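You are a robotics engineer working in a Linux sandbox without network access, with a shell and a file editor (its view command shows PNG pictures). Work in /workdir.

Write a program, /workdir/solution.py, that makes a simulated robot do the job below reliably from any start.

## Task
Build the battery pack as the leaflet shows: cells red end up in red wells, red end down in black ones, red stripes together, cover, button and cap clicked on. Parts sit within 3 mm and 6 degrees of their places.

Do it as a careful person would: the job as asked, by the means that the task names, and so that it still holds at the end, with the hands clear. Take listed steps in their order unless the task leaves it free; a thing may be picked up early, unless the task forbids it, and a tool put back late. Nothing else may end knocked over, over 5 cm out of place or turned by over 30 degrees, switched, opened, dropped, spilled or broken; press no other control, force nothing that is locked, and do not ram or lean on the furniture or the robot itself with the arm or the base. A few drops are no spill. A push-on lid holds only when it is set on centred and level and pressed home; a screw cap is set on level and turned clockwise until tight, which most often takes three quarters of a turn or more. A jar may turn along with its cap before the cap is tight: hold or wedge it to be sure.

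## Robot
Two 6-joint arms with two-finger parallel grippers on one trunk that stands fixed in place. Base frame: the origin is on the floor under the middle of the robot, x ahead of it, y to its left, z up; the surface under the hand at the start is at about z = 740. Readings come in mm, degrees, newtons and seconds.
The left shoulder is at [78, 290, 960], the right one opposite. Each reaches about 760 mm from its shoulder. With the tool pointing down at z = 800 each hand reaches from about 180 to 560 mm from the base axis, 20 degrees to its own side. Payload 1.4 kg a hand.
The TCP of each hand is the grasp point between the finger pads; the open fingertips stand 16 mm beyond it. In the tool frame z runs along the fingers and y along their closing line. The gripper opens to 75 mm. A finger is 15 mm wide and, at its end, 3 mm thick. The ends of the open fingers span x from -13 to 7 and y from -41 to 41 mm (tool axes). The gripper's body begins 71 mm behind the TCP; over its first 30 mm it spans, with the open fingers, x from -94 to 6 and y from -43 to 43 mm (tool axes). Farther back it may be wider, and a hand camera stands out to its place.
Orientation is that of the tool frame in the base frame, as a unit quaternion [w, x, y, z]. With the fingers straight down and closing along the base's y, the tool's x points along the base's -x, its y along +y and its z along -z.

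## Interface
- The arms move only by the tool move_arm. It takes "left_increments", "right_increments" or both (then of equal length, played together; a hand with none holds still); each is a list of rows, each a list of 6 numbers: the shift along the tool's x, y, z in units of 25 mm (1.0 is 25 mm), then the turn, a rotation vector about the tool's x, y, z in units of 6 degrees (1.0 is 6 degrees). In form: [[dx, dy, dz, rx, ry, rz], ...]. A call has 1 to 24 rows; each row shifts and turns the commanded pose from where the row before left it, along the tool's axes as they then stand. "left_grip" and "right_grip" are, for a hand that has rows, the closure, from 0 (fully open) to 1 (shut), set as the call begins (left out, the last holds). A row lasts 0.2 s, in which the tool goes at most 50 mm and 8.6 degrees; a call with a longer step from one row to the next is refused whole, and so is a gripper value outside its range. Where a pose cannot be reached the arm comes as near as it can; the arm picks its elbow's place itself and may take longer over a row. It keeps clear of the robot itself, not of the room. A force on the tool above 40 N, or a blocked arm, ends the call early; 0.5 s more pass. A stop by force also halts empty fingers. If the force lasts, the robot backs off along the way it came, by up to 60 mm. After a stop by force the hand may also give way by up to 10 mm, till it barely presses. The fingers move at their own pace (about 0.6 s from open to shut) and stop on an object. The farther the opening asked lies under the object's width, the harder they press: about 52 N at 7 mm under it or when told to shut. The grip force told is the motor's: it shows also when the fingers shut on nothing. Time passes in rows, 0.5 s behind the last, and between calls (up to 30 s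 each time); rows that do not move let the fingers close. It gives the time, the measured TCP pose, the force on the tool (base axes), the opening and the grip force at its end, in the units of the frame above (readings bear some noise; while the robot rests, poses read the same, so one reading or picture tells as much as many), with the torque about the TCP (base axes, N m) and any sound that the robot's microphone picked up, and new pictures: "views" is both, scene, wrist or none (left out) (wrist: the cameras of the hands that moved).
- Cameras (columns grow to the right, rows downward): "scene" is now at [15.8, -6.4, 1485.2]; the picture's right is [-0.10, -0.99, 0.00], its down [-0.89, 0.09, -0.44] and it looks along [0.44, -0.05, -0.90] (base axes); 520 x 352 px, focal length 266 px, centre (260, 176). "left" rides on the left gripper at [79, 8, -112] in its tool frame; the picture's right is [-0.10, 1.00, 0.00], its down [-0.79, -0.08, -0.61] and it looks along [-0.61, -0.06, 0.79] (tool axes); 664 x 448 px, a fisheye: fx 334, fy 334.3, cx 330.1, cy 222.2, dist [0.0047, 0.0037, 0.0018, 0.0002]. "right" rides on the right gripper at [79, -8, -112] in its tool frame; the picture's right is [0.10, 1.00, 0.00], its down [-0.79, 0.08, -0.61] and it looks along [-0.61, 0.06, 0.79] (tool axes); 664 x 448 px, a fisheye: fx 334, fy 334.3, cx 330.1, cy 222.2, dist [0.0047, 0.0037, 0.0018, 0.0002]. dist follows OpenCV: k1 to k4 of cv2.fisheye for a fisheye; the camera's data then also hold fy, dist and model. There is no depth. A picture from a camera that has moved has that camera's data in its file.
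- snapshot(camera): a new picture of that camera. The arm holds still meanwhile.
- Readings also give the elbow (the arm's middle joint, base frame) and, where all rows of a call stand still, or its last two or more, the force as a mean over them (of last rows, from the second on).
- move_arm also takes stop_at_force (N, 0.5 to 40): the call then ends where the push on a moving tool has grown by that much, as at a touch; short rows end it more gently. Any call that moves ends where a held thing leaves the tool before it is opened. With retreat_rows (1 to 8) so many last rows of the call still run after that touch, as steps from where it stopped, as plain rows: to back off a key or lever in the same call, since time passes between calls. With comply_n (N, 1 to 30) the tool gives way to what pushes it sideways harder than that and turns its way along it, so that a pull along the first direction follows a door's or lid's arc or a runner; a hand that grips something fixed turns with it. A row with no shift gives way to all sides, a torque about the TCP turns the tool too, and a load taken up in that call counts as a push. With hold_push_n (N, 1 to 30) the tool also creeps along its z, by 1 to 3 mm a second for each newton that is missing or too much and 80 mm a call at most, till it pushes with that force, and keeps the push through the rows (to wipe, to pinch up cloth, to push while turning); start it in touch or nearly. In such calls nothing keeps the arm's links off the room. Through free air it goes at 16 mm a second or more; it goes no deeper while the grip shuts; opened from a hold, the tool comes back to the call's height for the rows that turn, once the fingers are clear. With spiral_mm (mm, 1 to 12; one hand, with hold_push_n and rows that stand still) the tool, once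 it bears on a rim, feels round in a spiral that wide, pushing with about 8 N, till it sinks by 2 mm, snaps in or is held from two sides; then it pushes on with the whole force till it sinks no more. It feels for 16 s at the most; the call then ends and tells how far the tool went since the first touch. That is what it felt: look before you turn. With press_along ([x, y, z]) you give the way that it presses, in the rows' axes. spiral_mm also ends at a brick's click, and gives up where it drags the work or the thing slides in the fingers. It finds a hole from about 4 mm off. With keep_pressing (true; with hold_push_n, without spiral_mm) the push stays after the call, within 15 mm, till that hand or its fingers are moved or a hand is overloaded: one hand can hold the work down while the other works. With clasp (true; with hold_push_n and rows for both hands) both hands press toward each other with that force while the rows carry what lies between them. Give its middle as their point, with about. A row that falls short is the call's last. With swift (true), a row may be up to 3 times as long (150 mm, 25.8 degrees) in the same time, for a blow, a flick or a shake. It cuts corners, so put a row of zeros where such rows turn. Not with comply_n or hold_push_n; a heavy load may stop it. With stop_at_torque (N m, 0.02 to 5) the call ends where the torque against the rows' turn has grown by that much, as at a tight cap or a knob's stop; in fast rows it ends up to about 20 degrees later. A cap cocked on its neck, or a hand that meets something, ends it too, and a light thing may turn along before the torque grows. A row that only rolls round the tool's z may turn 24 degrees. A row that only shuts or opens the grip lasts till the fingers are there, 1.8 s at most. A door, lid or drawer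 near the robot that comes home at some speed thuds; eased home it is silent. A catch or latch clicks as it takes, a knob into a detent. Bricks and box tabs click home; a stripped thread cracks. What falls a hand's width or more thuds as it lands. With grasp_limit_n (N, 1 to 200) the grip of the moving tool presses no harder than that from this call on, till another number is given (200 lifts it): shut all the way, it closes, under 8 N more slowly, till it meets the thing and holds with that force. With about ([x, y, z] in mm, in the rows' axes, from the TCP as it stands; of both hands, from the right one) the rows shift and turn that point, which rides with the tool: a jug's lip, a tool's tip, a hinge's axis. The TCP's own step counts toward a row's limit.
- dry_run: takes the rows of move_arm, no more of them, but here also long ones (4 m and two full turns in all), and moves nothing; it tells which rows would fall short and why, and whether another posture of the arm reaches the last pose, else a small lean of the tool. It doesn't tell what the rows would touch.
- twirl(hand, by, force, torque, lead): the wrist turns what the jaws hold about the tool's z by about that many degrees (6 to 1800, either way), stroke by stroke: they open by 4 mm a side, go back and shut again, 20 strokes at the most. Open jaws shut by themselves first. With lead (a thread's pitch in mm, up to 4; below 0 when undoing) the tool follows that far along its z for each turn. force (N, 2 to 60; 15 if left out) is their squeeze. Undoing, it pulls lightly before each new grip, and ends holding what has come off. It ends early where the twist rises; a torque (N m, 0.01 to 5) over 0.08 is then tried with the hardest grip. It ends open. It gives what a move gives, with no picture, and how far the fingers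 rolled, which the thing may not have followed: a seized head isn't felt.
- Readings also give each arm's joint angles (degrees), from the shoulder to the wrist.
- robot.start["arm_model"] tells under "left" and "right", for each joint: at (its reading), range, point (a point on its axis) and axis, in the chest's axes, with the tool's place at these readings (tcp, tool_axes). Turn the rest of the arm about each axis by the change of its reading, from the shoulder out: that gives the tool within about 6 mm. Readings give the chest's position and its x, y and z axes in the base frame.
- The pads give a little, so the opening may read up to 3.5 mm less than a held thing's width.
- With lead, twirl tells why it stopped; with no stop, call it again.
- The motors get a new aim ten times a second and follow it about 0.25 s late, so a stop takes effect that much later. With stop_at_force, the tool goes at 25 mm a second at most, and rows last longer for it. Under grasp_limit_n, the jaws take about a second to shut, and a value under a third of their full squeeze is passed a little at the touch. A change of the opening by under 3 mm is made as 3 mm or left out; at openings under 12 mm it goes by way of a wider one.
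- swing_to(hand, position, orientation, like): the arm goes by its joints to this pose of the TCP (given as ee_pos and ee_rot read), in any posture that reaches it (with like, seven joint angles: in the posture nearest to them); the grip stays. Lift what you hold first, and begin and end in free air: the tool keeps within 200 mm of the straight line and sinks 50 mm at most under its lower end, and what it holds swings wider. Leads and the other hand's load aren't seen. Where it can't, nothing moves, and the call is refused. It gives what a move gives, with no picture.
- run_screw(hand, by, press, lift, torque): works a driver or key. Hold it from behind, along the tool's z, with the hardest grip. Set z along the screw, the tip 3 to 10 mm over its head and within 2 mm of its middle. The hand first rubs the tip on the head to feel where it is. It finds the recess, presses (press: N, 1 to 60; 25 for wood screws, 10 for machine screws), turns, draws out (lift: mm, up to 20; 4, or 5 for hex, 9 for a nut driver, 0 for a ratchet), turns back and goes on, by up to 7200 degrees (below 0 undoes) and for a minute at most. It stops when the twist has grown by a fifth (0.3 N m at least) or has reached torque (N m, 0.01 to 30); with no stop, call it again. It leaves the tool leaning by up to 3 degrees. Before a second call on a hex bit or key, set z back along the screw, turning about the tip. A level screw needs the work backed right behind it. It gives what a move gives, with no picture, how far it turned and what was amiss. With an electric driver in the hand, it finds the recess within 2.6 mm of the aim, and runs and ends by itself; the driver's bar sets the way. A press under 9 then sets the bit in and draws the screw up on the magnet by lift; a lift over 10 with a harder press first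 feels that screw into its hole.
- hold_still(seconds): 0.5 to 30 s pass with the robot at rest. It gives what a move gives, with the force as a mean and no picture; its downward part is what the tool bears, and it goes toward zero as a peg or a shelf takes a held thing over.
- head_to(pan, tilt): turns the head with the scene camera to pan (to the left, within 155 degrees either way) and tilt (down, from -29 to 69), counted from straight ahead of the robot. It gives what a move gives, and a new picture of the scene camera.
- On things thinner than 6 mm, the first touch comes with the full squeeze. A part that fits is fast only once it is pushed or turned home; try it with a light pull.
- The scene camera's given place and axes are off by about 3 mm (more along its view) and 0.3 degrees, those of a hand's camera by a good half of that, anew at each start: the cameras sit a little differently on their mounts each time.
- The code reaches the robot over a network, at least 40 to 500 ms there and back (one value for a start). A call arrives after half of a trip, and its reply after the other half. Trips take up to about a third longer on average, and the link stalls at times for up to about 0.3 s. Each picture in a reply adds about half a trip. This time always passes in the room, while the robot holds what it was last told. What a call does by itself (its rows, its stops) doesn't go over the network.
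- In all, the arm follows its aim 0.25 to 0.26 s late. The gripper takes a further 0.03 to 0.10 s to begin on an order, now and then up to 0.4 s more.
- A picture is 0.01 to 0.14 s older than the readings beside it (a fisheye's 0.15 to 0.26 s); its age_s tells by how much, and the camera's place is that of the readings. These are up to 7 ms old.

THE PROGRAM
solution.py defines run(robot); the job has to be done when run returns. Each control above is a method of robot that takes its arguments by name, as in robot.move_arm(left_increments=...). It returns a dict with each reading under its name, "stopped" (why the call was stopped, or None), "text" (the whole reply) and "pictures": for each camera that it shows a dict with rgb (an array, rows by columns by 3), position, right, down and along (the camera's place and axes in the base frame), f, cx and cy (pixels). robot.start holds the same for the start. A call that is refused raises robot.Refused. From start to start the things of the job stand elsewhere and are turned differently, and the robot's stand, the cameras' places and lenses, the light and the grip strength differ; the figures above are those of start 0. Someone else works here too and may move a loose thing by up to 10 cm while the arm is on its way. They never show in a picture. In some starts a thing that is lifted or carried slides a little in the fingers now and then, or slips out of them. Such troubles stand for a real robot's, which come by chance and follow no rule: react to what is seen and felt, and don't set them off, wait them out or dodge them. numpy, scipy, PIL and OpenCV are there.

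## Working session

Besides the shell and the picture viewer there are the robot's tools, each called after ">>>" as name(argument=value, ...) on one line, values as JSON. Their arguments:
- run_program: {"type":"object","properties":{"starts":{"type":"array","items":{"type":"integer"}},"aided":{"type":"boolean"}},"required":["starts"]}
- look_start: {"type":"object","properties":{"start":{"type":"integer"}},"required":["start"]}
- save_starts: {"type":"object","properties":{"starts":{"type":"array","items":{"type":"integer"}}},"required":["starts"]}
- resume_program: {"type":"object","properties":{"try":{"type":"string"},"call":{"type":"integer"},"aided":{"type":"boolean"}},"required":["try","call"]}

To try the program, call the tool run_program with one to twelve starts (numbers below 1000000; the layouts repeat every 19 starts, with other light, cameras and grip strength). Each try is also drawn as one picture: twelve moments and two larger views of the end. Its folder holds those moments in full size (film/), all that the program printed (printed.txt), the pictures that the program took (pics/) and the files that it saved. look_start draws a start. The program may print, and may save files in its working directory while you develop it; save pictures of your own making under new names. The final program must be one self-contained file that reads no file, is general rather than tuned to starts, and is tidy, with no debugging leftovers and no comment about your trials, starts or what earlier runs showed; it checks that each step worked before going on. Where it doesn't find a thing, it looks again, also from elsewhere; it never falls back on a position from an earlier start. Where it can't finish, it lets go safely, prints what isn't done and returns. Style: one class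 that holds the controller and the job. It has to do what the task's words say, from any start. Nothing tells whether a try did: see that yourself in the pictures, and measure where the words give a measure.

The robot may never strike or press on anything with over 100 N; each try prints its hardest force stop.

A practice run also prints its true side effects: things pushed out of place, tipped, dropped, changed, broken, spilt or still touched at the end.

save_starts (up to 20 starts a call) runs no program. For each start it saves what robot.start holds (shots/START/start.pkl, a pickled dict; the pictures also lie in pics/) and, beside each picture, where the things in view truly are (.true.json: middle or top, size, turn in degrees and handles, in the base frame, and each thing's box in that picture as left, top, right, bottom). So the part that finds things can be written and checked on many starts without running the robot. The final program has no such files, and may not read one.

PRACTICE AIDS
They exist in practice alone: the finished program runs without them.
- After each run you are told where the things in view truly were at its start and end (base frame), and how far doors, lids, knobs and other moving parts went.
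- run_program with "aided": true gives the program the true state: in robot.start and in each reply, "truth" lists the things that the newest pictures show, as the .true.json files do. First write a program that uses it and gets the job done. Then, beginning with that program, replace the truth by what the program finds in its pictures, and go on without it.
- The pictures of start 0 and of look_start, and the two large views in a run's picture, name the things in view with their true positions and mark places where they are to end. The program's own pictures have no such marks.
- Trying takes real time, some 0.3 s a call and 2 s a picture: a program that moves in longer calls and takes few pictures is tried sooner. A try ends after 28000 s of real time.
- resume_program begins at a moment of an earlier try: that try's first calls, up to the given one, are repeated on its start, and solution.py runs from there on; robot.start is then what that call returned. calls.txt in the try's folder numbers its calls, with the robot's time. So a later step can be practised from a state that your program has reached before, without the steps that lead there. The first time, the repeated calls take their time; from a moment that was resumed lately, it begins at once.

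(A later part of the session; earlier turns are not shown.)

>>> run_program(starts=[0,1,2,3,4,5,6,7,8,9], aided=true)

```text
start 0: the program ran to its end; ended at 61 s after 17 calls; force stops 0; side effects: none; picture: runs/009_start0/film.png
truly, at the start (base frame, mm): cell cradle middle [415.0, 82.0, 764.0], turned -69.0 degrees; lithium cell middle [243.0, 83.0, 784.0], turned -112.0 degrees; lithium cell middle [338.0, 84.0, 784.0], turned -90.0 degrees; lithium cell middle [284.0, 134.0, 784.0], turned -90.0 degrees; lithium cell middle [338.0, 134.0, 784.0], turned -90.0 degrees; lithium cell middle [284.0, 184.0, 784.0], turned -90.0 degrees; lithium cell middle [338.0, 184.0, 784.0], turned -90.0 degrees; lithium cell middle [284.0, 234.0, 784.0], turned -90.0 degrees; lithium cell middle [392.0, 232.0, 784.0], turned 177.0 degrees; lithium cell middle [279.0, 322.0, 784.0], turned -103.0 degrees; lithium cell middle [338.0, 284.0, 784.0], turned -90.0 degrees; contact carrier middle [368.0, -423.0, 767.0], turned 94.0 degrees; narrow bus bar middle [454.0, -124.0, 759.0], turned -172.0 degrees; wide bus bar middle [529.0, -396.0, 747.0], turned -144.0 degrees; wide bus bar middle [359.0, -297.0, 759.0], turned -54.0 degrees; circuit board middle [271.0, -221.0, 770.0], turned -90.0 degrees
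truly, at the end (base frame, mm): cell cradle middle [415.0, 82.0, 764.0], turned -69.0 degrees; lithium cell middle [243.0, 83.0, 784.0], turned -112.0 degrees; lithium cell middle [338.0, 84.0, 784.0], turned -90.0 degrees; lithium cell middle [284.0, 134.0, 784.0], turned -90.0 degrees; lithium cell middle [338.0, 134.0, 784.0], turned -90.0 degrees; lithium cell middle [284.0, 184.0, 784.0], turned -90.0 degrees; lithium cell middle [338.0, 184.0, 784.0], turned -90.0 degrees; lithium cell middle [284.0, 234.0, 784.0], turned -90.0 degrees; lithium cell middle [392.0, 232.0, 784.0], turned 177.0 degrees; lithium cell middle [279.0, 322.0, 784.0], turned -103.0 degrees; lithium cell middle [338.0, 284.0, 784.0], turned -90.0 degrees; contact carrier middle [368.0, -423.0, 767.0], turned 94.0 degrees; narrow bus bar middle [454.0, -124.0, 759.0], turned -172.0 degrees; wide bus bar middle [529.0, -396.0, 747.0], turned -144.0 degrees; wide bus bar middle [359.0, -297.0, 759.0], turned -54.0 degrees; circuit board middle [271.0, -221.0, 770.0], turned -90.0 degrees
min support 0.6612893319944415 14

start 1: the program ran to its end; ended at 54 s after 17 calls; force stops 0; side effects: none; picture: runs/009_start1/film.png
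truly, at the start (base frame, mm): cell cradle middle [189.0, 378.0, 759.0], turned 90.0 degrees; lithium cell middle [188.0, 138.0, 772.0], turned -107.0 degrees; lithium cell middle [338.0, 184.0, 784.0], turned -90.0 degrees; lithium cell middle [284.0, 234.0, 784.0], turned -90.0 degrees; lithium cell middle [338.0, 234.0, 784.0], turned -90.0 degrees; lithium cell middle [284.0, 284.0, 784.0], turned -90.0 degrees; lithium cell middle [418.0, 289.0, 784.0], turned 145.0 degrees; lithium cell middle [284.0, 334.0, 784.0], turned -90.0 degrees; lithium cell middle [338.0, 334.0, 784.0], turned -90.0 degrees; lithium cell middle [284.0, 429.0, 784.0], turned -138.0 degrees; lithium cell middle [338.0, 384.0, 784.0], turned -90.0 degrees; contact carrier middle [466.0, -209.0, 767.0], turned 18.0 degrees; narrow bus bar middle [344.0, -338.0, 759.0], turned -168.0 degrees; wide bus bar middle [331.0, -273.0, 759.0], turned -1.0 degrees; wide bus bar middle [338.0, -185.0, 759.0], turned 31.0 degrees; circuit board middle [271.0, -121.0, 770.0], turned -90.0 degrees
truly, at the end (base frame, mm): cell cradle middle [189.0, 378.0, 759.0], turned 90.0 degrees; lithium cell middle [188.0, 138.0, 772.0], turned -107.0 degrees; lithium cell middle [338.0, 184.0, 784.0], turned -90.0 degrees; lithium cell middle [284.0, 234.0, 784.0], turned -90.0 degrees; lithium cell middle [338.0, 234.0, 784.0], turned -90.0 degrees; lithium cell middle [284.0, 284.0, 784.0], turned -90.0 degrees; lithium cell middle [418.0, 289.0, 784.0], turned 145.0 degrees; lithium cell middle [284.0, 334.0, 784.0], turned -90.0 degrees; lithium cell middle [338.0, 334.0, 784.0], turned -90.0 degrees; lithium cell middle [284.0, 429.0, 784.0], turned -138.0 degrees; lithium cell middle [338.0, 384.0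, 784.0], turned -90.0 degrees; contact carrier middle [466.0, -209.0, 767.0], turned 18.0 degrees; narrow bus bar middle [344.0, -338.0, 759.0], turned -168.0 degrees; wide bus bar middle [331.0, -273.0, 759.0], turned -1.0 degrees; wide bus bar middle [338.0, -185.0, 759.0], turned 31.0 degrees; circuit board middle [271.0, -121.0, 770.0], turned -90.0 degrees
min support 0.7299521594796301 14

start 2: the program ran to its end; ended at 50 s after 17 calls; force stops 0; side effects: none; picture: runs/009_start2/film.png
truly, at the start (base frame, mm): cell cradle middle [562.0, 344.0, 764.0], turned 127.0 degrees; lithium cell middle [434.0, 234.0, 784.0], turned -90.0 degrees; lithium cell middle [488.0, 234.0, 784.0], turned -90.0 degrees; lithium cell middle [434.0, 284.0, 784.0], turned -90.0 degrees; lithium cell middle [488.0, 284.0, 784.0], turned -90.0 degrees; lithium cell middle [434.0, 334.0, 784.0], turned -90.0 degrees; lithium cell middle [488.0, 334.0, 784.0], turned -90.0 degrees; lithium cell middle [434.0, 384.0, 784.0], turned -90.0 degrees; lithium cell middle [488.0, 384.0, 784.0], turned -90.0 degrees; lithium cell middle [366.0, 507.0, 772.0], turned 150.0 degrees; lithium cell middle [488.0, 434.0, 784.0], turned -90.0 degrees; contact carrier middle [620.0, 21.0, 767.0], turned 78.0 degrees; narrow bus bar middle [544.0, -134.0, 759.0], turned 138.0 degrees; wide bus bar middle [598.0, -77.0, 759.0], turned 65.0 degrees; wide bus bar middle [476.0, -171.0, 759.0], turned -114.0 degrees; circuit board middle [421.0, -71.0, 770.0], turned -90.0 degrees
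truly, at the end (base frame, mm): cell cradle middle [562.0, 344.0, 764.0], turned 127.0 degrees; lithium cell middle [434.0, 234.0, 784.0], turned -90.0 degrees; lithium cell middle [488.0, 234.0, 784.0], turned -90.0 degrees; lithium cell middle [434.0, 284.0, 784.0], turned -90.0 degrees; lithium cell middle [488.0, 284.0, 784.0], turned -90.0 degrees; lithium cell middle [434.0, 334.0, 784.0], turned -90.0 degrees; lithium cell middle [488.0, 334.0, 784.0], turned -90.0 degrees; lithium cell middle [434.0, 384.0, 784.0], turned -90.0 degrees; lithium cell middle [488.0, 384.0, 784.0], turned -90.0 degrees; lithium cell middle [366.0, 507.0, 772.0], turned 150.0 degrees; lithium cell middle [488.0, 434.0, 784.0], turned -90.0 degrees; contact carrier middle [620.0, 21.0, 767.0], turned 78.0 degrees; narrow bus bar middle [544.0, -134.0, 759.0], turned 138.0 degrees; wide bus bar middle [598.0, -77.0, 759.0], turned 65.0 degrees; wide bus bar middle [476.0, -171.0, 759.0], turned -114.0 degrees; circuit board middle [421.0, -71.0, 770.0], turned -90.0 degrees
min support 0.7094903372129503 14

start 3: the program ran to its end; ended at 54 s after 17 calls; force stops 0; side effects: none; picture: runs/009_start3/film.png
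truly, at the start (base frame, mm): cell cradle middle [509.0, 109.0, 764.0], turned -17.0 degrees; lithium cell middle [334.0, 134.0, 784.0], turned -90.0 degrees; lithium cell middle [388.0, 134.0, 784.0], turned -90.0 degrees; lithium cell middle [334.0, 184.0, 784.0], turned -90.0 degrees; lithium cell middle [449.0, 202.0, 784.0], turned 136.0 degrees; lithium cell middle [334.0, 234.0, 784.0], turned -90.0 degrees; lithium cell middle [388.0, 234.0, 784.0], turned -90.0 degrees; lithium cell middle [334.0, 284.0, 784.0], turned -90.0 degrees; lithium cell middle [388.0, 284.0, 784.0], turned -90.0 degrees; lithium cell middle [329.0, 362.0, 784.0], turned 84.0 degrees; lithium cell middle [388.0, 334.0, 784.0], turned -90.0 degrees; contact carrier middle [515.0, -218.0, 767.0], turned -13.0 degrees; narrow bus bar middle [480.0, -137.0, 759.0], turned 127.0 degrees; wide bus bar middle [313.0, -331.0, 759.0], turned -74.0 degrees; wide bus bar middle [479.0, -396.0, 759.0], turned 20.0 degrees; circuit board middle [321.0, -171.0, 770.0], turned -90.0 degrees
truly, at the end (base frame, mm): cell cradle middle [509.0, 109.0, 764.0], turned -17.0 degrees; lithium cell middle [334.0, 134.0, 784.0], turned -90.0 degrees; lithium cell middle [388.0, 134.0, 784.0], turned -90.0 degrees; lithium cell middle [334.0, 184.0, 784.0], turned -90.0 degrees; lithium cell middle [449.0, 202.0, 784.0], turned 136.0 degrees; lithium cell middle [334.0, 234.0, 784.0], turned -90.0 degrees; lithium cell middle [388.0, 234.0, 784.0], turned -90.0 degrees; lithium cell middle [334.0, 284.0, 784.0], turned -90.0 degrees; lithium cell middle [388.0, 284.0, 784.0], turned -90.0 degrees; lithium cell middle [329.0, 362.0, 784.0], turned 84.0 degrees; lithium cell middle [388.0, 334.0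, 784.0], turned -90.0 degrees; contact carrier middle [515.0, -218.0, 767.0], turned -13.0 degrees; narrow bus bar middle [480.0, -137.0, 759.0], turned 127.0 degrees; wide bus bar middle [313.0, -331.0, 759.0], turned -74.0 degrees; wide bus bar middle [479.0, -396.0, 759.0], turned 20.0 degrees; circuit board middle [321.0, -171.0, 770.0], turned -90.0 degrees
min support 0.7369504059451583 14

start 4: the program ran to its end; ended at 63 s after 17 calls; force stops 0; side effects: none; picture: runs/009_start4/film.png
truly, at the start (base frame, mm): cell cradle middle [464.0, -22.0, 764.0], turned -77.0 degrees; lithium cell middle [284.0, 84.0, 784.0], turned -90.0 degrees; lithium cell middle [338.0, 84.0, 784.0], turned -90.0 degrees; lithium cell middle [284.0, 134.0, 784.0], turned -90.0 degrees; lithium cell middle [366.0, 129.0, 784.0], turned -63.0 degrees; lithium cell middle [284.0, 184.0, 784.0], turned -90.0 degrees; lithium cell middle [338.0, 184.0, 784.0], turned -90.0 degrees; lithium cell middle [284.0, 234.0, 784.0], turned -90.0 degrees; lithium cell middle [422.0, 231.0, 784.0], turned -28.0 degrees; lithium cell middle [288.0, 370.0, 772.0], turned 131.0 degrees; lithium cell middle [338.0, 284.0, 784.0], turned -90.0 degrees; contact carrier middle [354.0, -439.0, 767.0], turned -88.0 degrees; narrow bus bar middle [533.0, -295.0, 747.0], turned 91.0 degrees; wide bus bar middle [291.0, -120.0, 759.0], turned -159.0 degrees; wide bus bar middle [465.0, -184.0, 759.0], turned -91.0 degrees; circuit board middle [271.0, -221.0, 770.0], turned -90.0 degrees
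truly, at the end (base frame, mm): cell cradle middle [464.0, -22.0, 764.0], turned -77.0 degrees; lithium cell middle [284.0, 84.0, 784.0], turned -90.0 degrees; lithium cell middle [338.0, 84.0, 784.0], turned -90.0 degrees; lithium cell middle [284.0, 134.0, 784.0], turned -90.0 degrees; lithium cell middle [366.0, 129.0, 784.0], turned -63.0 degrees; lithium cell middle [284.0, 184.0, 784.0], turned -90.0 degrees; lithium cell middle [338.0, 184.0, 784.0], turned -90.0 degrees; lithium cell middle [284.0, 234.0, 784.0], turned -90.0 degrees; lithium cell middle [422.0, 231.0, 784.0], turned -28.0 degrees; lithium cell middle [288.0, 370.0, 772.0], turned 131.0 degrees; lithium cell middle [338.0, 284.0, 784.0], turned -90.0 degrees; contact carrier middle [354.0, -439.0, 767.0], turned -88.0 degrees; narrow bus bar middle [533.0, -295.0, 747.0], turned 91.0 degrees; wide bus bar middle [291.0, -120.0, 759.0], turned -159.0 degrees; wide bus bar middle [465.0, -184.0, 759.0], turned -91.0 degrees; circuit board middle [271.0, -221.0, 770.0], turned -90.0 degrees
min support 0.5907116535681701 14

start 5: the program ran to its end; ended at 47 s after 17 calls; force stops 0; side effects: none; picture: runs/009_start5/film.png
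truly, at the start (base frame, mm): cell cradle middle [552.0, 181.0, 764.0], turned 119.0 degrees; lithium cell middle [384.0, 184.0, 784.0], turned -90.0 degrees; lithium cell middle [438.0, 184.0, 784.0], turned -90.0 degrees; lithium cell middle [384.0, 234.0, 784.0], turned -90.0 degrees; lithium cell middle [470.0, 231.0, 784.0], turned -98.0 degrees; lithium cell middle [335.0, 274.0, 784.0], turned 59.0 degrees; lithium cell middle [438.0, 284.0, 784.0], turned -90.0 degrees; lithium cell middle [384.0, 334.0, 784.0], turned -90.0 degrees; lithium cell middle [438.0, 334.0, 784.0], turned -90.0 degrees; lithium cell middle [360.0, 432.0, 784.0], turned 14.0 degrees; lithium cell middle [438.0, 384.0, 784.0], turned -90.0 degrees; contact carrier middle [486.0, -125.0, 767.0], turned 23.0 degrees; narrow bus bar middle [337.0, -352.0, 759.0], turned -115.0 degrees; wide bus bar middle [333.0, -236.0, 759.0], turned -88.0 degrees; wide bus bar middle [331.0, -294.0, 759.0], turned -52.0 degrees; circuit board middle [371.0, -121.0, 770.0], turned -90.0 degrees
truly, at the end (base frame, mm): cell cradle middle [552.0, 181.0, 764.0], turned 119.0 degrees; lithium cell middle [384.0, 184.0, 784.0], turned -90.0 degrees; lithium cell middle [438.0, 184.0, 784.0], turned -90.0 degrees; lithium cell middle [384.0, 234.0, 784.0], turned -90.0 degrees; lithium cell middle [470.0, 231.0, 784.0], turned -98.0 degrees; lithium cell middle [335.0, 274.0, 784.0], turned 59.0 degrees; lithium cell middle [438.0, 284.0, 784.0], turned -90.0 degrees; lithium cell middle [384.0, 334.0, 784.0], turned -90.0 degrees; lithium cell middle [438.0, 334.0, 784.0], turned -90.0 degrees; lithium cell middle [360.0, 432.0, 784.0], turned 14.0 degrees; lithium cell middle [438.0, 384.0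, 784.0], turned -90.0 degrees; contact carrier middle [486.0, -125.0, 767.0], turned 23.0 degrees; narrow bus bar middle [337.0, -352.0, 759.0], turned -115.0 degrees; wide bus bar middle [333.0, -236.0, 759.0], turned -88.0 degrees; wide bus bar middle [331.0, -294.0, 759.0], turned -52.0 degrees; circuit board middle [371.0, -121.0, 770.0], turned -90.0 degrees
min support 0.7135256719114982 14

start 6: the program ran to its end; ended at 58 s after 17 calls; force stops 0; side effects: none; picture: runs/009_start6/film.png
truly, at the start (base frame, mm): cell cradle middle [508.0, 279.0, 764.0], turned -80.0 degrees; lithium cell middle [289.0, 197.0, 772.0], turned 110.0 degrees; lithium cell middle [438.0, 234.0, 784.0], turned -90.0 degrees; lithium cell middle [384.0, 284.0, 784.0], turned -90.0 degrees; lithium cell middle [438.0, 284.0, 784.0], turned -90.0 degrees; lithium cell middle [314.0, 316.0, 784.0], turned -94.0 degrees; lithium cell middle [438.0, 334.0, 784.0], turned -90.0 degrees; lithium cell middle [384.0, 384.0, 784.0], turned -90.0 degrees; lithium cell middle [489.0, 387.0, 784.0], turned -7.0 degrees; lithium cell middle [353.0, 506.0, 772.0], turned 48.0 degrees; lithium cell middle [438.0, 434.0, 784.0], turned -90.0 degrees; contact carrier middle [563.0, -95.0, 767.0], turned -169.0 degrees; narrow bus bar middle [493.0, -8.0, 759.0], turned 125.0 degrees; wide bus bar middle [483.0, -313.0, 756.0], turned -175.0 degrees; wide bus bar middle [467.0, -208.0, 759.0], turned -90.0 degrees; circuit board middle [371.0, -71.0, 770.0], turned -90.0 degrees
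truly, at the end (base frame, mm): cell cradle middle [508.0, 279.0, 764.0], turned -80.0 degrees; lithium cell middle [289.0, 197.0, 772.0], turned 110.0 degrees; lithium cell middle [438.0, 234.0, 784.0], turned -90.0 degrees; lithium cell middle [384.0, 284.0, 784.0], turned -90.0 degrees; lithium cell middle [438.0, 284.0, 784.0], turned -90.0 degrees; lithium cell middle [314.0, 316.0, 784.0], turned -94.0 degrees; lithium cell middle [438.0, 334.0, 784.0], turned -90.0 degrees; lithium cell middle [384.0, 384.0, 784.0], turned -90.0 degrees; lithium cell middle [489.0, 387.0, 784.0], turned -7.0 degrees; lithium cell middle [353.0, 506.0, 772.0], turned 48.0 degrees; lithium cell middle [438.0, 434.0, 784.0], turned -90.0 degrees; contact carrier middle [563.0, -95.0, 767.0], turned -169.0 degrees; narrow bus bar middle [493.0, -8.0, 759.0], turned 125.0 degrees; wide bus bar middle [483.0, -313.0, 756.0], turned -175.0 degrees; wide bus bar middle [467.0, -208.0, 759.0], turned -90.0 degrees; circuit board middle [371.0, -71.0, 770.0], turned -90.0 degrees
min support 0.7037706226124864 14

start 7: the program ran to its end; ended at 49 s after 17 calls; force stops 0; side effects: none; picture: runs/009_start7/film.png
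truly, at the start (base frame, mm): cell cradle middle [265.0, 31.0, 764.0], turned 108.0 degrees; lithium cell middle [334.0, 134.0, 784.0], turned -90.0 degrees; lithium cell middle [388.0, 134.0, 784.0], turned -90.0 degrees; lithium cell middle [334.0, 184.0, 784.0], turned -90.0 degrees; lithium cell middle [388.0, 184.0, 784.0], turned -90.0 degrees; lithium cell middle [237.0, 209.0, 772.0], turned -177.0 degrees; lithium cell middle [416.0, 220.0, 784.0], turned -30.0 degrees; lithium cell middle [334.0, 284.0, 784.0], turned -90.0 degrees; lithium cell middle [449.0, 287.0, 784.0], turned 162.0 degrees; lithium cell middle [346.0, 437.0, 749.0], turned 180.0 degrees; lithium cell middle [388.0, 334.0, 784.0], turned -90.0 degrees; contact carrier middle [504.0, -149.0, 767.0], turned 83.0 degrees; narrow bus bar middle [444.0, -107.0, 759.0], turned -178.0 degrees; wide bus bar middle [414.0, -196.0, 759.0], turned -90.0 degrees; wide bus bar middle [431.0, -285.0, 759.0], turned 86.0 degrees; circuit board middle [321.0, -171.0, 770.0], turned -90.0 degrees
truly, at the end (base frame, mm): cell cradle middle [265.0, 31.0, 764.0], turned 108.0 degrees; lithium cell middle [334.0, 134.0, 784.0], turned -90.0 degrees; lithium cell middle [388.0, 134.0, 784.0], turned -90.0 degrees; lithium cell middle [334.0, 184.0, 784.0], turned -90.0 degrees; lithium cell middle [388.0, 184.0, 784.0], turned -90.0 degrees; lithium cell middle [237.0, 209.0, 772.0], turned -177.0 degrees; lithium cell middle [416.0, 220.0, 784.0], turned -30.0 degrees; lithium cell middle [334.0, 284.0, 784.0], turned -90.0 degrees; lithium cell middle [449.0, 287.0, 784.0], turned 162.0 degrees; lithium cell middle [346.0, 437.0, 749.0], turned 180.0 degrees; lithium cell middle [388.0, 334.0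, 784.0], turned -90.0 degrees; contact carrier middle [504.0, -149.0, 767.0], turned 83.0 degrees; narrow bus bar middle [444.0, -107.0, 759.0], turned -178.0 degrees; wide bus bar middle [414.0, -196.0, 759.0], turned -90.0 degrees; wide bus bar middle [431.0, -285.0, 759.0], turned 86.0 degrees; circuit board middle [321.0, -171.0, 770.0], turned -90.0 degrees
min support 0.6925895549979117 14

start 8: the program ran to its end; ended at 62 s after 17 calls; force stops 0; side effects: none; picture: runs/009_start8/film.png
truly, at the start (base frame, mm): cell cradle middle [444.0, 280.0, 764.0], turned -60.0 degrees; lithium cell middle [284.0, 184.0, 784.0], turned -90.0 degrees; lithium cell middle [338.0, 184.0, 784.0], turned -90.0 degrees; lithium cell middle [284.0, 234.0, 784.0], turned -90.0 degrees; lithium cell middle [338.0, 234.0, 784.0], turned -90.0 degrees; lithium cell middle [284.0, 284.0, 784.0], turned -90.0 degrees; lithium cell middle [338.0, 284.0, 784.0], turned -90.0 degrees; lithium cell middle [284.0, 334.0, 784.0], turned -90.0 degrees; lithium cell middle [338.0, 334.0, 784.0], turned -90.0 degrees; lithium cell middle [287.0, 483.0, 772.0], turned -123.0 degrees; lithium cell middle [338.0, 384.0, 784.0], turned -90.0 degrees; contact carrier middle [271.0, -389.0, 761.0], turned -9.0 degrees; narrow bus bar middle [438.0, -140.0, 759.0], turned -150.0 degrees; wide bus bar middle [347.0, -258.0, 759.0], turned 102.0 degrees; wide bus bar middle [256.0, -275.0, 759.0], turned -149.0 degrees; circuit board middle [271.0, -121.0, 770.0], turned -90.0 degrees
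truly, at the end (base frame, mm): cell cradle middle [444.0, 280.0, 764.0], turned -60.0 degrees; lithium cell middle [284.0, 184.0, 784.0], turned -90.0 degrees; lithium cell middle [338.0, 184.0, 784.0], turned -90.0 degrees; lithium cell middle [284.0, 234.0, 784.0], turned -90.0 degrees; lithium cell middle [338.0, 234.0, 784.0], turned -90.0 degrees; lithium cell middle [284.0, 284.0, 784.0], turned -90.0 degrees; lithium cell middle [338.0, 284.0, 784.0], turned -90.0 degrees; lithium cell middle [284.0, 334.0, 784.0], turned -90.0 degrees; lithium cell middle [338.0, 334.0, 784.0], turned -90.0 degrees; lithium cell middle [287.0, 483.0, 772.0], turned -123.0 degrees; lithium cell middle [338.0, 384.0, 784.0], turned -90.0 degrees; contact carrier middle [271.0, -389.0, 761.0], turned -9.0 degrees; narrow bus bar middle [438.0, -140.0, 759.0], turned -150.0 degrees; wide bus bar middle [347.0, -258.0, 759.0], turned 102.0 degrees; wide bus bar middle [256.0, -275.0, 759.0], turned -149.0 degrees; circuit board middle [271.0, -121.0, 770.0], turned -90.0 degrees
min support 0.7216614802193534 14

start 9: the program ran to its end; ended at 60 s after 17 calls; force stops 0; side effects: none; picture: runs/009_start9/film.png
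truly, at the start (base frame, mm): cell cradle middle [640.0, 188.0, 764.0], turned 89.0 degrees; lithium cell middle [434.0, 84.0, 784.0], turned -90.0 degrees; lithium cell middle [488.0, 84.0, 784.0], turned -90.0 degrees; lithium cell middle [434.0, 134.0, 784.0], turned -90.0 degrees; lithium cell middle [488.0, 134.0, 784.0], turned -90.0 degrees; lithium cell middle [402.0, 179.0, 784.0], turned 72.0 degrees; lithium cell middle [532.0, 189.0, 784.0], turned -98.0 degrees; lithium cell middle [434.0, 234.0, 784.0], turned -90.0 degrees; lithium cell middle [488.0, 234.0, 784.0], turned -90.0 degrees; lithium cell middle [436.0, 373.0, 772.0], turned 127.0 degrees; lithium cell middle [488.0, 284.0, 784.0], turned -90.0 degrees; contact carrier middle [611.0, -245.0, 767.0], turned -146.0 degrees; narrow bus bar middle [499.0, -298.0, 759.0], turned 118.0 degrees; wide bus bar middle [516.0, -222.0, 759.0], turned -93.0 degrees; wide bus bar middle [504.0, -383.0, 759.0], turned 113.0 degrees; circuit board middle [421.0, -221.0, 770.0], turned -90.0 degrees
truly, at the end (base frame, mm): cell cradle middle [640.0, 188.0, 764.0], turned 89.0 degrees; lithium cell middle [434.0, 84.0, 784.0], turned -90.0 degrees; lithium cell middle [488.0, 84.0, 784.0], turned -90.0 degrees; lithium cell middle [434.0, 134.0, 784.0], turned -90.0 degrees; lithium cell middle [488.0, 134.0, 784.0], turned -90.0 degrees; lithium cell middle [402.0, 179.0, 784.0], turned 72.0 degrees; lithium cell middle [532.0, 189.0, 784.0], turned -98.0 degrees; lithium cell middle [434.0, 234.0, 784.0], turned -90.0 degrees; lithium cell middle [488.0, 234.0, 784.0], turned -90.0 degrees; lithium cell middle [436.0, 373.0, 772.0], turned 127.0 degrees; lithium cell middle [488.0, 284.0, 784.0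], turned -90.0 degrees; contact carrier middle [611.0, -245.0, 767.0], turned -146.0 degrees; narrow bus bar middle [499.0, -298.0, 759.0], turned 118.0 degrees; wide bus bar middle [516.0, -222.0, 759.0], turned -93.0 degrees; wide bus bar middle [504.0, -383.0, 759.0], turned 113.0 degrees; circuit board middle [421.0, -221.0, 770.0], turned -90.0 degrees
min support 0.6722640047478535 14
```

>>> run_program(starts=[10,11,12,13,14,15,16,17,18], aided=true)

```text
start 10: the program ran to its end; ended at 63 s after 17 calls; force stops 0; side effects: none; picture: runs/010_start10/film.png
truly, at the start (base frame, mm): cell cradle middle [450.0, 338.0, 764.0], turned -15.0 degrees; lithium cell middle [246.0, 221.0, 784.0], turned 151.0 degrees; lithium cell middle [338.0, 234.0, 784.0], turned -90.0 degrees; lithium cell middle [284.0, 284.0, 784.0], turned -90.0 degrees; lithium cell middle [338.0, 284.0, 784.0], turned -90.0 degrees; lithium cell middle [284.0, 334.0, 784.0], turned -90.0 degrees; lithium cell middle [338.0, 334.0, 784.0], turned -90.0 degrees; lithium cell middle [284.0, 384.0, 784.0], turned -90.0 degrees; lithium cell middle [338.0, 384.0, 784.0], turned -90.0 degrees; lithium cell middle [250.0, 466.0, 784.0], turned -95.0 degrees; lithium cell middle [338.0, 434.0, 784.0], turned -90.0 degrees; contact carrier middle [530.0, -202.0, 761.0], turned -102.0 degrees; narrow bus bar middle [362.0, -245.0, 759.0], turned -89.0 degrees; wide bus bar middle [300.0, -242.0, 759.0], turned 95.0 degrees; wide bus bar middle [509.0, -34.0, 755.0], turned -177.0 degrees; circuit board middle [271.0, -71.0, 770.0], turned -90.0 degrees
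truly, at the end (base frame, mm): cell cradle middle [450.0, 338.0, 764.0], turned -15.0 degrees; lithium cell middle [246.0, 221.0, 784.0], turned 151.0 degrees; lithium cell middle [338.0, 234.0, 784.0], turned -90.0 degrees; lithium cell middle [284.0, 284.0, 784.0], turned -90.0 degrees; lithium cell middle [338.0, 284.0, 784.0], turned -90.0 degrees; lithium cell middle [284.0, 334.0, 784.0], turned -90.0 degrees; lithium cell middle [338.0, 334.0, 784.0], turned -90.0 degrees; lithium cell middle [284.0, 384.0, 784.0], turned -90.0 degrees; lithium cell middle [338.0, 384.0, 784.0], turned -90.0 degrees; lithium cell middle [250.0, 466.0, 784.0], turned -95.0 degrees; lithium cell middle [338.0, 434.0, 784.0], turned -90.0 degrees; contact carrier middle [530.0, -202.0, 761.0], turned -102.0 degrees; narrow bus bar middle [362.0, -245.0, 759.0], turned -89.0 degrees; wide bus bar middle [300.0, -242.0, 759.0], turned 95.0 degrees; wide bus bar middle [509.0, -34.0, 755.0], turned -177.0 degrees; circuit board middle [271.0, -71.0, 770.0], turned -90.0 degrees
min support 0.688446455694075 14

start 11: the program ran to its end; ended at 56 s after 17 calls; force stops 0; side effects: none; picture: runs/010_start11/film.png
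truly, at the start (base frame, mm): cell cradle middle [508.0, 112.0, 764.0], turned -89.0 degrees; lithium cell middle [257.0, 44.0, 749.0], turned 87.0 degrees; lithium cell middle [438.0, 84.0, 784.0], turned -90.0 degrees; lithium cell middle [384.0, 134.0, 784.0], turned -90.0 degrees; lithium cell middle [438.0, 134.0, 784.0], turned -90.0 degrees; lithium cell middle [384.0, 184.0, 784.0], turned -90.0 degrees; lithium cell middle [438.0, 184.0, 784.0], turned -90.0 degrees; lithium cell middle [384.0, 234.0, 784.0], turned -90.0 degrees; lithium cell middle [496.0, 248.0, 784.0], turned -132.0 degrees; lithium cell middle [412.0, 329.0, 784.0], turned 100.0 degrees; lithium cell middle [438.0, 284.0, 784.0], turned -90.0 degrees; contact carrier middle [580.0, -155.0, 767.0], turned -113.0 degrees; narrow bus bar middle [441.0, -250.0, 759.0], turned 15.0 degrees; wide bus bar middle [357.0, -459.0, 758.0], turned 147.0 degrees; wide bus bar middle [475.0, -157.0, 759.0], turned 78.0 degrees; circuit board middle [371.0, -221.0, 770.0], turned -90.0 degrees
truly, at the end (base frame, mm): cell cradle middle [508.0, 112.0, 764.0], turned -89.0 degrees; lithium cell middle [257.0, 44.0, 749.0], turned 87.0 degrees; lithium cell middle [438.0, 84.0, 784.0], turned -90.0 degrees; lithium cell middle [384.0, 134.0, 784.0], turned -90.0 degrees; lithium cell middle [438.0, 134.0, 784.0], turned -90.0 degrees; lithium cell middle [384.0, 184.0, 784.0], turned -90.0 degrees; lithium cell middle [438.0, 184.0, 784.0], turned -90.0 degrees; lithium cell middle [384.0, 234.0, 784.0], turned -90.0 degrees; lithium cell middle [496.0, 248.0, 784.0], turned -132.0 degrees; lithium cell middle [412.0, 329.0, 784.0], turned 100.0 degrees; lithium cell middle [438.0, 284.0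, 784.0], turned -90.0 degrees; contact carrier middle [580.0, -155.0, 767.0], turned -113.0 degrees; narrow bus bar middle [441.0, -250.0, 759.0], turned 15.0 degrees; wide bus bar middle [357.0, -459.0, 758.0], turned 147.0 degrees; wide bus bar middle [475.0, -157.0, 759.0], turned 78.0 degrees; circuit board middle [371.0, -221.0, 770.0], turned -90.0 degrees
min support 0.7258993623369265 14

start 12: the program ran to its end; ended at 70 s after 17 calls; force stops 0; side effects: none; picture: runs/010_start12/film.png
truly, at the start (base frame, mm): cell cradle middle [205.0, 415.0, 763.0], turned 119.0 degrees; lithium cell middle [284.0, 234.0, 784.0], turned -90.0 degrees; lithium cell middle [338.0, 234.0, 784.0], turned -90.0 degrees; lithium cell middle [284.0, 284.0, 784.0], turned -90.0 degrees; lithium cell middle [394.0, 278.0, 784.0], turned 29.0 degrees; lithium cell middle [284.0, 334.0, 784.0], turned -90.0 degrees; lithium cell middle [385.0, 330.0, 784.0], turned -174.0 degrees; lithium cell middle [284.0, 384.0, 784.0], turned -90.0 degrees; lithium cell middle [433.0, 393.0, 784.0], turned -1.0 degrees; lithium cell middle [315.0, 511.0, 772.0], turned 148.0 degrees; lithium cell middle [338.0, 434.0, 784.0], turned -90.0 degrees; contact carrier middle [456.0, -51.0, 767.0], turned 51.0 degrees; narrow bus bar middle [377.0, -289.0, 759.0], turned 156.0 degrees; wide bus bar middle [324.0, 25.0, 759.0], turned 175.0 degrees; wide bus bar middle [344.0, -234.0, 759.0], turned -5.0 degrees; circuit board middle [271.0, -71.0, 770.0], turned -90.0 degrees
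truly, at the end (base frame, mm): cell cradle middle [205.0, 415.0, 763.0], turned 119.0 degrees; lithium cell middle [284.0, 234.0, 784.0], turned -90.0 degrees; lithium cell middle [338.0, 234.0, 784.0], turned -90.0 degrees; lithium cell middle [284.0, 284.0, 784.0], turned -90.0 degrees; lithium cell middle [394.0, 278.0, 784.0], turned 29.0 degrees; lithium cell middle [284.0, 334.0, 784.0], turned -90.0 degrees; lithium cell middle [385.0, 330.0, 784.0], turned -174.0 degrees; lithium cell middle [284.0, 384.0, 784.0], turned -90.0 degrees; lithium cell middle [433.0, 393.0, 784.0], turned -1.0 degrees; lithium cell middle [315.0, 511.0, 772.0], turned 148.0 degrees; lithium cell middle [338.0, 434.0, 784.0], turned -90.0 degrees; contact carrier middle [456.0, -51.0, 767.0], turned 51.0 degrees; narrow bus bar middle [377.0, -289.0, 759.0], turned 156.0 degrees; wide bus bar middle [324.0, 25.0, 759.0], turned 175.0 degrees; wide bus bar middle [344.0, -234.0, 759.0], turned -5.0 degrees; circuit board middle [271.0, -71.0, 770.0], turned -90.0 degrees
min support 0.7194108585042928 14

start 13: the program ran to its end; ended at 63 s after 17 calls; force stops 0; side effects: none; picture: runs/010_start13/film.png
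truly, at the start (base frame, mm): cell cradle middle [276.0, 100.0, 764.0], turned 52.0 degrees; lithium cell middle [334.0, 184.0, 784.0], turned -90.0 degrees; lithium cell middle [388.0, 184.0, 784.0], turned -90.0 degrees; lithium cell middle [334.0, 234.0, 784.0], turned -90.0 degrees; lithium cell middle [451.0, 228.0, 784.0], turned -19.0 degrees; lithium cell middle [334.0, 284.0, 784.0], turned -90.0 degrees; lithium cell middle [388.0, 284.0, 784.0], turned -90.0 degrees; lithium cell middle [334.0, 334.0, 784.0], turned -90.0 degrees; lithium cell middle [478.0, 340.0, 784.0], turned -172.0 degrees; lithium cell middle [358.0, 458.0, 772.0], turned -15.0 degrees; lithium cell middle [388.0, 384.0, 784.0], turned -90.0 degrees; contact carrier middle [501.0, -134.0, 767.0], turned -179.0 degrees; narrow bus bar middle [425.0, -84.0, 759.0], turned -74.0 degrees; wide bus bar middle [305.0, -280.0, 759.0], turned 132.0 degrees; wide bus bar middle [416.0, -347.0, 759.0], turned -144.0 degrees; circuit board middle [321.0, -121.0, 770.0], turned -90.0 degrees
truly, at the end (base frame, mm): cell cradle middle [276.0, 100.0, 764.0], turned 52.0 degrees; lithium cell middle [334.0, 184.0, 784.0], turned -90.0 degrees; lithium cell middle [388.0, 184.0, 784.0], turned -90.0 degrees; lithium cell middle [334.0, 234.0, 784.0], turned -90.0 degrees; lithium cell middle [451.0, 228.0, 784.0], turned -19.0 degrees; lithium cell middle [334.0, 284.0, 784.0], turned -90.0 degrees; lithium cell middle [388.0, 284.0, 784.0], turned -90.0 degrees; lithium cell middle [334.0, 334.0, 784.0], turned -90.0 degrees; lithium cell middle [478.0, 340.0, 784.0], turned -172.0 degrees; lithium cell middle [358.0, 458.0, 772.0], turned -15.0 degrees; lithium cell middle [388.0,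 384.0, 784.0], turned -90.0 degrees; contact carrier middle [501.0, -134.0, 767.0], turned -179.0 degrees; narrow bus bar middle [425.0, -84.0, 759.0], turned -74.0 degrees; wide bus bar middle [305.0, -280.0, 759.0], turned 132.0 degrees; wide bus bar middle [416.0, -347.0, 759.0], turned -144.0 degrees; circuit board middle [321.0, -121.0, 770.0], turned -90.0 degrees
min support 0.6770896355070555 14

start 14: the program ran to its end; ended at 48 s after 17 calls; force stops 0; side effects: none; picture: runs/010_start14/film.png
truly, at the start (base frame, mm): cell cradle middle [629.0, 252.0, 764.0], turned -104.0 degrees; lithium cell middle [334.0, 237.0, 772.0], turned -11.0 degrees; lithium cell middle [488.0, 284.0, 784.0], turned -90.0 degrees; lithium cell middle [434.0, 334.0, 784.0], turned -90.0 degrees; lithium cell middle [488.0, 334.0, 784.0], turned -90.0 degrees; lithium cell middle [434.0, 384.0, 784.0], turned -90.0 degrees; lithium cell middle [537.0, 392.0, 784.0], turned 167.0 degrees; lithium cell middle [434.0, 434.0, 784.0], turned -90.0 degrees; lithium cell middle [488.0, 434.0, 784.0], turned -90.0 degrees; lithium cell middle [376.0, 478.0, 784.0], turned 24.0 degrees; lithium cell middle [488.0, 484.0, 784.0], turned -90.0 degrees; contact carrier middle [601.0, -21.0, 767.0], turned -90.0 degrees; narrow bus bar middle [504.0, -26.0, 759.0], turned -19.0 degrees; wide bus bar middle [531.0, -210.0, 759.0], turned -16.0 degrees; wide bus bar middle [490.0, -84.0, 759.0], turned 153.0 degrees; circuit board middle [421.0, -21.0, 770.0], turned -90.0 degrees
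truly, at the end (base frame, mm): cell cradle middle [629.0, 252.0, 764.0], turned -104.0 degrees; lithium cell middle [334.0, 237.0, 772.0], turned -11.0 degrees; lithium cell middle [488.0, 284.0, 784.0], turned -90.0 degrees; lithium cell middle [434.0, 334.0, 784.0], turned -90.0 degrees; lithium cell middle [488.0, 334.0, 784.0], turned -90.0 degrees; lithium cell middle [434.0, 384.0, 784.0], turned -90.0 degrees; lithium cell middle [537.0, 392.0, 784.0], turned 167.0 degrees; lithium cell middle [434.0, 434.0, 784.0], turned -90.0 degrees; lithium cell middle [488.0, 434.0, 784.0], turned -90.0 degrees; lithium cell middle [376.0, 478.0, 784.0], turned 24.0 degrees; lithium cell middle [488.0, 484.0, 784.0], turned -90.0 degrees; contact carrier middle [601.0, -21.0, 767.0], turned -90.0 degrees; narrow bus bar middle [504.0, -26.0, 759.0], turned -19.0 degrees; wide bus bar middle [531.0, -210.0, 759.0], turned -16.0 degrees; wide bus bar middle [490.0, -84.0, 759.0], turned 153.0 degrees; circuit board middle [421.0, -21.0, 770.0], turned -90.0 degrees
min support 0.7323463613202195 14

start 15: the program ran to its end; ended at 55 s after 17 calls; force stops 0; side effects: none; picture: runs/010_start15/film.png
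truly, at the start (base frame, mm): cell cradle middle [480.0, 259.0, 764.0], turned 168.0 degrees; lithium cell middle [296.0, 238.0, 784.0], turned 125.0 degrees; lithium cell middle [388.0, 234.0, 784.0], turned -90.0 degrees; lithium cell middle [334.0, 284.0, 784.0], turned -90.0 degrees; lithium cell middle [388.0, 284.0, 784.0], turned -90.0 degrees; lithium cell middle [334.0, 334.0, 784.0], turned -90.0 degrees; lithium cell middle [438.0, 343.0, 784.0], turned 89.0 degrees; lithium cell middle [334.0, 384.0, 784.0], turned -90.0 degrees; lithium cell middle [511.0, 375.0, 784.0], turned -163.0 degrees; lithium cell middle [285.0, 512.0, 772.0], turned -122.0 degrees; lithium cell middle [388.0, 434.0, 784.0], turned -90.0 degrees; contact carrier middle [467.0, -19.0, 767.0], turned 171.0 degrees; narrow bus bar middle [422.0, -228.0, 759.0], turned 49.0 degrees; wide bus bar middle [522.0, -141.0, 759.0], turned 100.0 degrees; wide bus bar middle [421.0, -283.0, 759.0], turned 104.0 degrees; circuit board middle [321.0, -71.0, 770.0], turned -90.0 degrees
truly, at the end (base frame, mm): cell cradle middle [480.0, 259.0, 764.0], turned 168.0 degrees; lithium cell middle [296.0, 238.0, 784.0], turned 125.0 degrees; lithium cell middle [388.0, 234.0, 784.0], turned -90.0 degrees; lithium cell middle [334.0, 284.0, 784.0], turned -90.0 degrees; lithium cell middle [388.0, 284.0, 784.0], turned -90.0 degrees; lithium cell middle [334.0, 334.0, 784.0], turned -90.0 degrees; lithium cell middle [438.0, 343.0, 784.0], turned 89.0 degrees; lithium cell middle [334.0, 384.0, 784.0], turned -90.0 degrees; lithium cell middle [511.0, 375.0, 784.0], turned -163.0 degrees; lithium cell middle [285.0, 512.0, 772.0], turned -122.0 degrees; lithium cell middle [388.0, 434.0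, 784.0], turned -90.0 degrees; contact carrier middle [467.0, -19.0, 767.0], turned 171.0 degrees; narrow bus bar middle [422.0, -228.0, 759.0], turned 49.0 degrees; wide bus bar middle [522.0, -141.0, 759.0], turned 100.0 degrees; wide bus bar middle [421.0, -283.0, 759.0], turned 104.0 degrees; circuit board middle [321.0, -71.0, 770.0], turned -90.0 degrees
min support 0.7233297022041433 14

start 16: the program ran to its end; ended at 49 s after 17 calls; force stops 0; side effects: none; picture: runs/010_start16/film.png
truly, at the start (base frame, mm): cell cradle middle [501.0, 334.0, 764.0], turned -90.0 degrees; lithium cell middle [334.0, 284.0, 784.0], turned -90.0 degrees; lithium cell middle [388.0, 284.0, 784.0], turned -90.0 degrees; lithium cell middle [334.0, 334.0, 784.0], turned -90.0 degrees; lithium cell middle [421.0, 341.0, 784.0], turned -116.0 degrees; lithium cell middle [274.0, 367.0, 784.0], turned 161.0 degrees; lithium cell middle [388.0, 384.0, 784.0], turned -90.0 degrees; lithium cell middle [334.0, 434.0, 784.0], turned -90.0 degrees; lithium cell middle [388.0, 434.0, 784.0], turned -90.0 degrees; lithium cell middle [363.0, 555.0, 772.0], turned -107.0 degrees; lithium cell middle [388.0, 484.0, 784.0], turned -90.0 degrees; contact carrier middle [501.0, -21.0, 767.0], turned -90.0 degrees; narrow bus bar middle [538.0, 80.0, 759.0], turned 69.0 degrees; wide bus bar middle [291.0, -273.0, 754.0], turned 53.0 degrees; wide bus bar middle [399.0, -223.0, 759.0], turned -116.0 degrees; circuit board middle [321.0, -21.0, 770.0], turned -90.0 degrees
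truly, at the end (base frame, mm): cell cradle middle [501.0, 334.0, 764.0], turned -90.0 degrees; lithium cell middle [334.0, 284.0, 784.0], turned -90.0 degrees; lithium cell middle [388.0, 284.0, 784.0], turned -90.0 degrees; lithium cell middle [334.0, 334.0, 784.0], turned -90.0 degrees; lithium cell middle [421.0, 341.0, 784.0], turned -116.0 degrees; lithium cell middle [274.0, 367.0, 784.0], turned 161.0 degrees; lithium cell middle [388.0, 384.0, 784.0], turned -90.0 degrees; lithium cell middle [334.0, 434.0, 784.0], turned -90.0 degrees; lithium cell middle [388.0, 434.0, 784.0], turned -90.0 degrees; lithium cell middle [363.0, 555.0, 772.0], turned -107.0 degrees; lithium cell middle [388.0, 484.0, 784.0], turned -90.0 degrees; contact carrier middle [501.0, -21.0, 767.0], turned -90.0 degrees; narrow bus bar middle [538.0, 80.0, 759.0], turned 69.0 degrees; wide bus bar middle [291.0, -273.0, 754.0], turned 53.0 degrees; wide bus bar middle [399.0, -223.0, 759.0], turned -116.0 degrees; circuit board middle [321.0, -21.0, 770.0], turned -90.0 degrees
min support 0.7805726332454531 14

start 17: the program ran to its end; ended at 58 s after 17 calls; force stops 0; side effects: none; picture: runs/010_start17/film.png
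truly, at the start (base frame, mm): cell cradle middle [490.0, 204.0, 764.0], turned -93.0 degrees; lithium cell middle [334.0, 84.0, 784.0], turned -90.0 degrees; lithium cell middle [388.0, 84.0, 784.0], turned -90.0 degrees; lithium cell middle [334.0, 134.0, 784.0], turned -90.0 degrees; lithium cell middle [388.0, 134.0, 784.0], turned -90.0 degrees; lithium cell middle [301.0, 171.0, 784.0], turned -83.0 degrees; lithium cell middle [388.0, 184.0, 784.0], turned -90.0 degrees; lithium cell middle [334.0, 234.0, 784.0], turned -90.0 degrees; lithium cell middle [388.0, 234.0, 784.0], turned -90.0 degrees; lithium cell middle [296.0, 288.0, 784.0], turned -78.0 degrees; lithium cell middle [388.0, 284.0, 784.0], turned -90.0 degrees; contact carrier middle [539.0, -136.0, 767.0], turned -75.0 degrees; narrow bus bar middle [478.0, -255.0, 759.0], turned -155.0 degrees; wide bus bar middle [474.0, -313.0, 759.0], turned 29.0 degrees; wide bus bar middle [356.0, -359.0, 759.0], turned -131.0 degrees; circuit board middle [321.0, -221.0, 770.0], turned -90.0 degrees
truly, at the end (base frame, mm): cell cradle middle [490.0, 204.0, 764.0], turned -93.0 degrees; lithium cell middle [334.0, 84.0, 784.0], turned -90.0 degrees; lithium cell middle [388.0, 84.0, 784.0], turned -90.0 degrees; lithium cell middle [334.0, 134.0, 784.0], turned -90.0 degrees; lithium cell middle [388.0, 134.0, 784.0], turned -90.0 degrees; lithium cell middle [301.0, 171.0, 784.0], turned -83.0 degrees; lithium cell middle [388.0, 184.0, 784.0], turned -90.0 degrees; lithium cell middle [334.0, 234.0, 784.0], turned -90.0 degrees; lithium cell middle [388.0, 234.0, 784.0], turned -90.0 degrees; lithium cell middle [296.0, 288.0, 784.0], turned -78.0 degrees; lithium cell middle [388.0, 284.0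, 784.0], turned -90.0 degrees; contact carrier middle [539.0, -136.0, 767.0], turned -75.0 degrees; narrow bus bar middle [478.0, -255.0, 759.0], turned -155.0 degrees; wide bus bar middle [474.0, -313.0, 759.0], turned 29.0 degrees; wide bus bar middle [356.0, -359.0, 759.0], turned -131.0 degrees; circuit board middle [321.0, -221.0, 770.0], turned -90.0 degrees
min support 0.6378495854031808 14

start 18: the program ran to its end; ended at 67 s after 17 calls; force stops 0; side effects: none; picture: runs/010_start18/film.png
truly, at the start (base frame, mm): cell cradle middle [517.0, 361.0, 764.0], turned 8.0 degrees; lithium cell middle [334.0, 284.0, 784.0], turned -90.0 degrees; lithium cell middle [388.0, 284.0, 784.0], turned -90.0 degrees; lithium cell middle [334.0, 334.0, 784.0], turned -90.0 degrees; lithium cell middle [388.0, 334.0, 784.0], turned -90.0 degrees; lithium cell middle [267.0, 362.0, 784.0], turned -125.0 degrees; lithium cell middle [388.0, 384.0, 784.0], turned -90.0 degrees; lithium cell middle [334.0, 434.0, 784.0], turned -90.0 degrees; lithium cell middle [388.0, 434.0, 784.0], turned -90.0 degrees; lithium cell middle [320.0, 598.0, 749.0], turned 0.0 degrees; lithium cell middle [388.0, 484.0, 784.0], turned -90.0 degrees; contact carrier middle [472.0, -21.0, 767.0], turned -54.0 degrees; narrow bus bar middle [378.0, -74.0, 759.0], turned 170.0 degrees; wide bus bar middle [406.0, -157.0, 759.0], turned -40.0 degrees; wide bus bar middle [355.0, -284.0, 747.0], turned -97.0 degrees; circuit board middle [321.0, -21.0, 770.0], turned -90.0 degrees
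truly, at the end (base frame, mm): cell cradle middle [517.0, 361.0, 764.0], turned 8.0 degrees; lithium cell middle [334.0, 284.0, 784.0], turned -90.0 degrees; lithium cell middle [388.0, 284.0, 784.0], turned -90.0 degrees; lithium cell middle [334.0, 334.0, 784.0], turned -90.0 degrees; lithium cell middle [388.0, 334.0, 784.0], turned -90.0 degrees; lithium cell middle [267.0, 362.0, 784.0], turned -125.0 degrees; lithium cell middle [388.0, 384.0, 784.0], turned -90.0 degrees; lithium cell middle [334.0, 434.0, 784.0], turned -90.0 degrees; lithium cell middle [388.0, 434.0, 784.0], turned -90.0 degrees; lithium cell middle [320.0, 598.0, 749.0], turned 0.0 degrees; lithium cell middle [388.0, 484.0, 784.0], turned -90.0 degrees; contact carrier middle [472.0, -21.0, 767.0], turned -54.0 degrees; narrow bus bar middle [378.0, -74.0, 759.0], turned 170.0 degrees; wide bus bar middle [406.0, -157.0, 759.0], turned -40.0 degrees; wide bus bar middle [355.0, -284.0, 747.0], turned -97.0 degrees; circuit board middle [321.0, -21.0, 770.0], turned -90.0 degrees
min support 0.700461567187375 14
```

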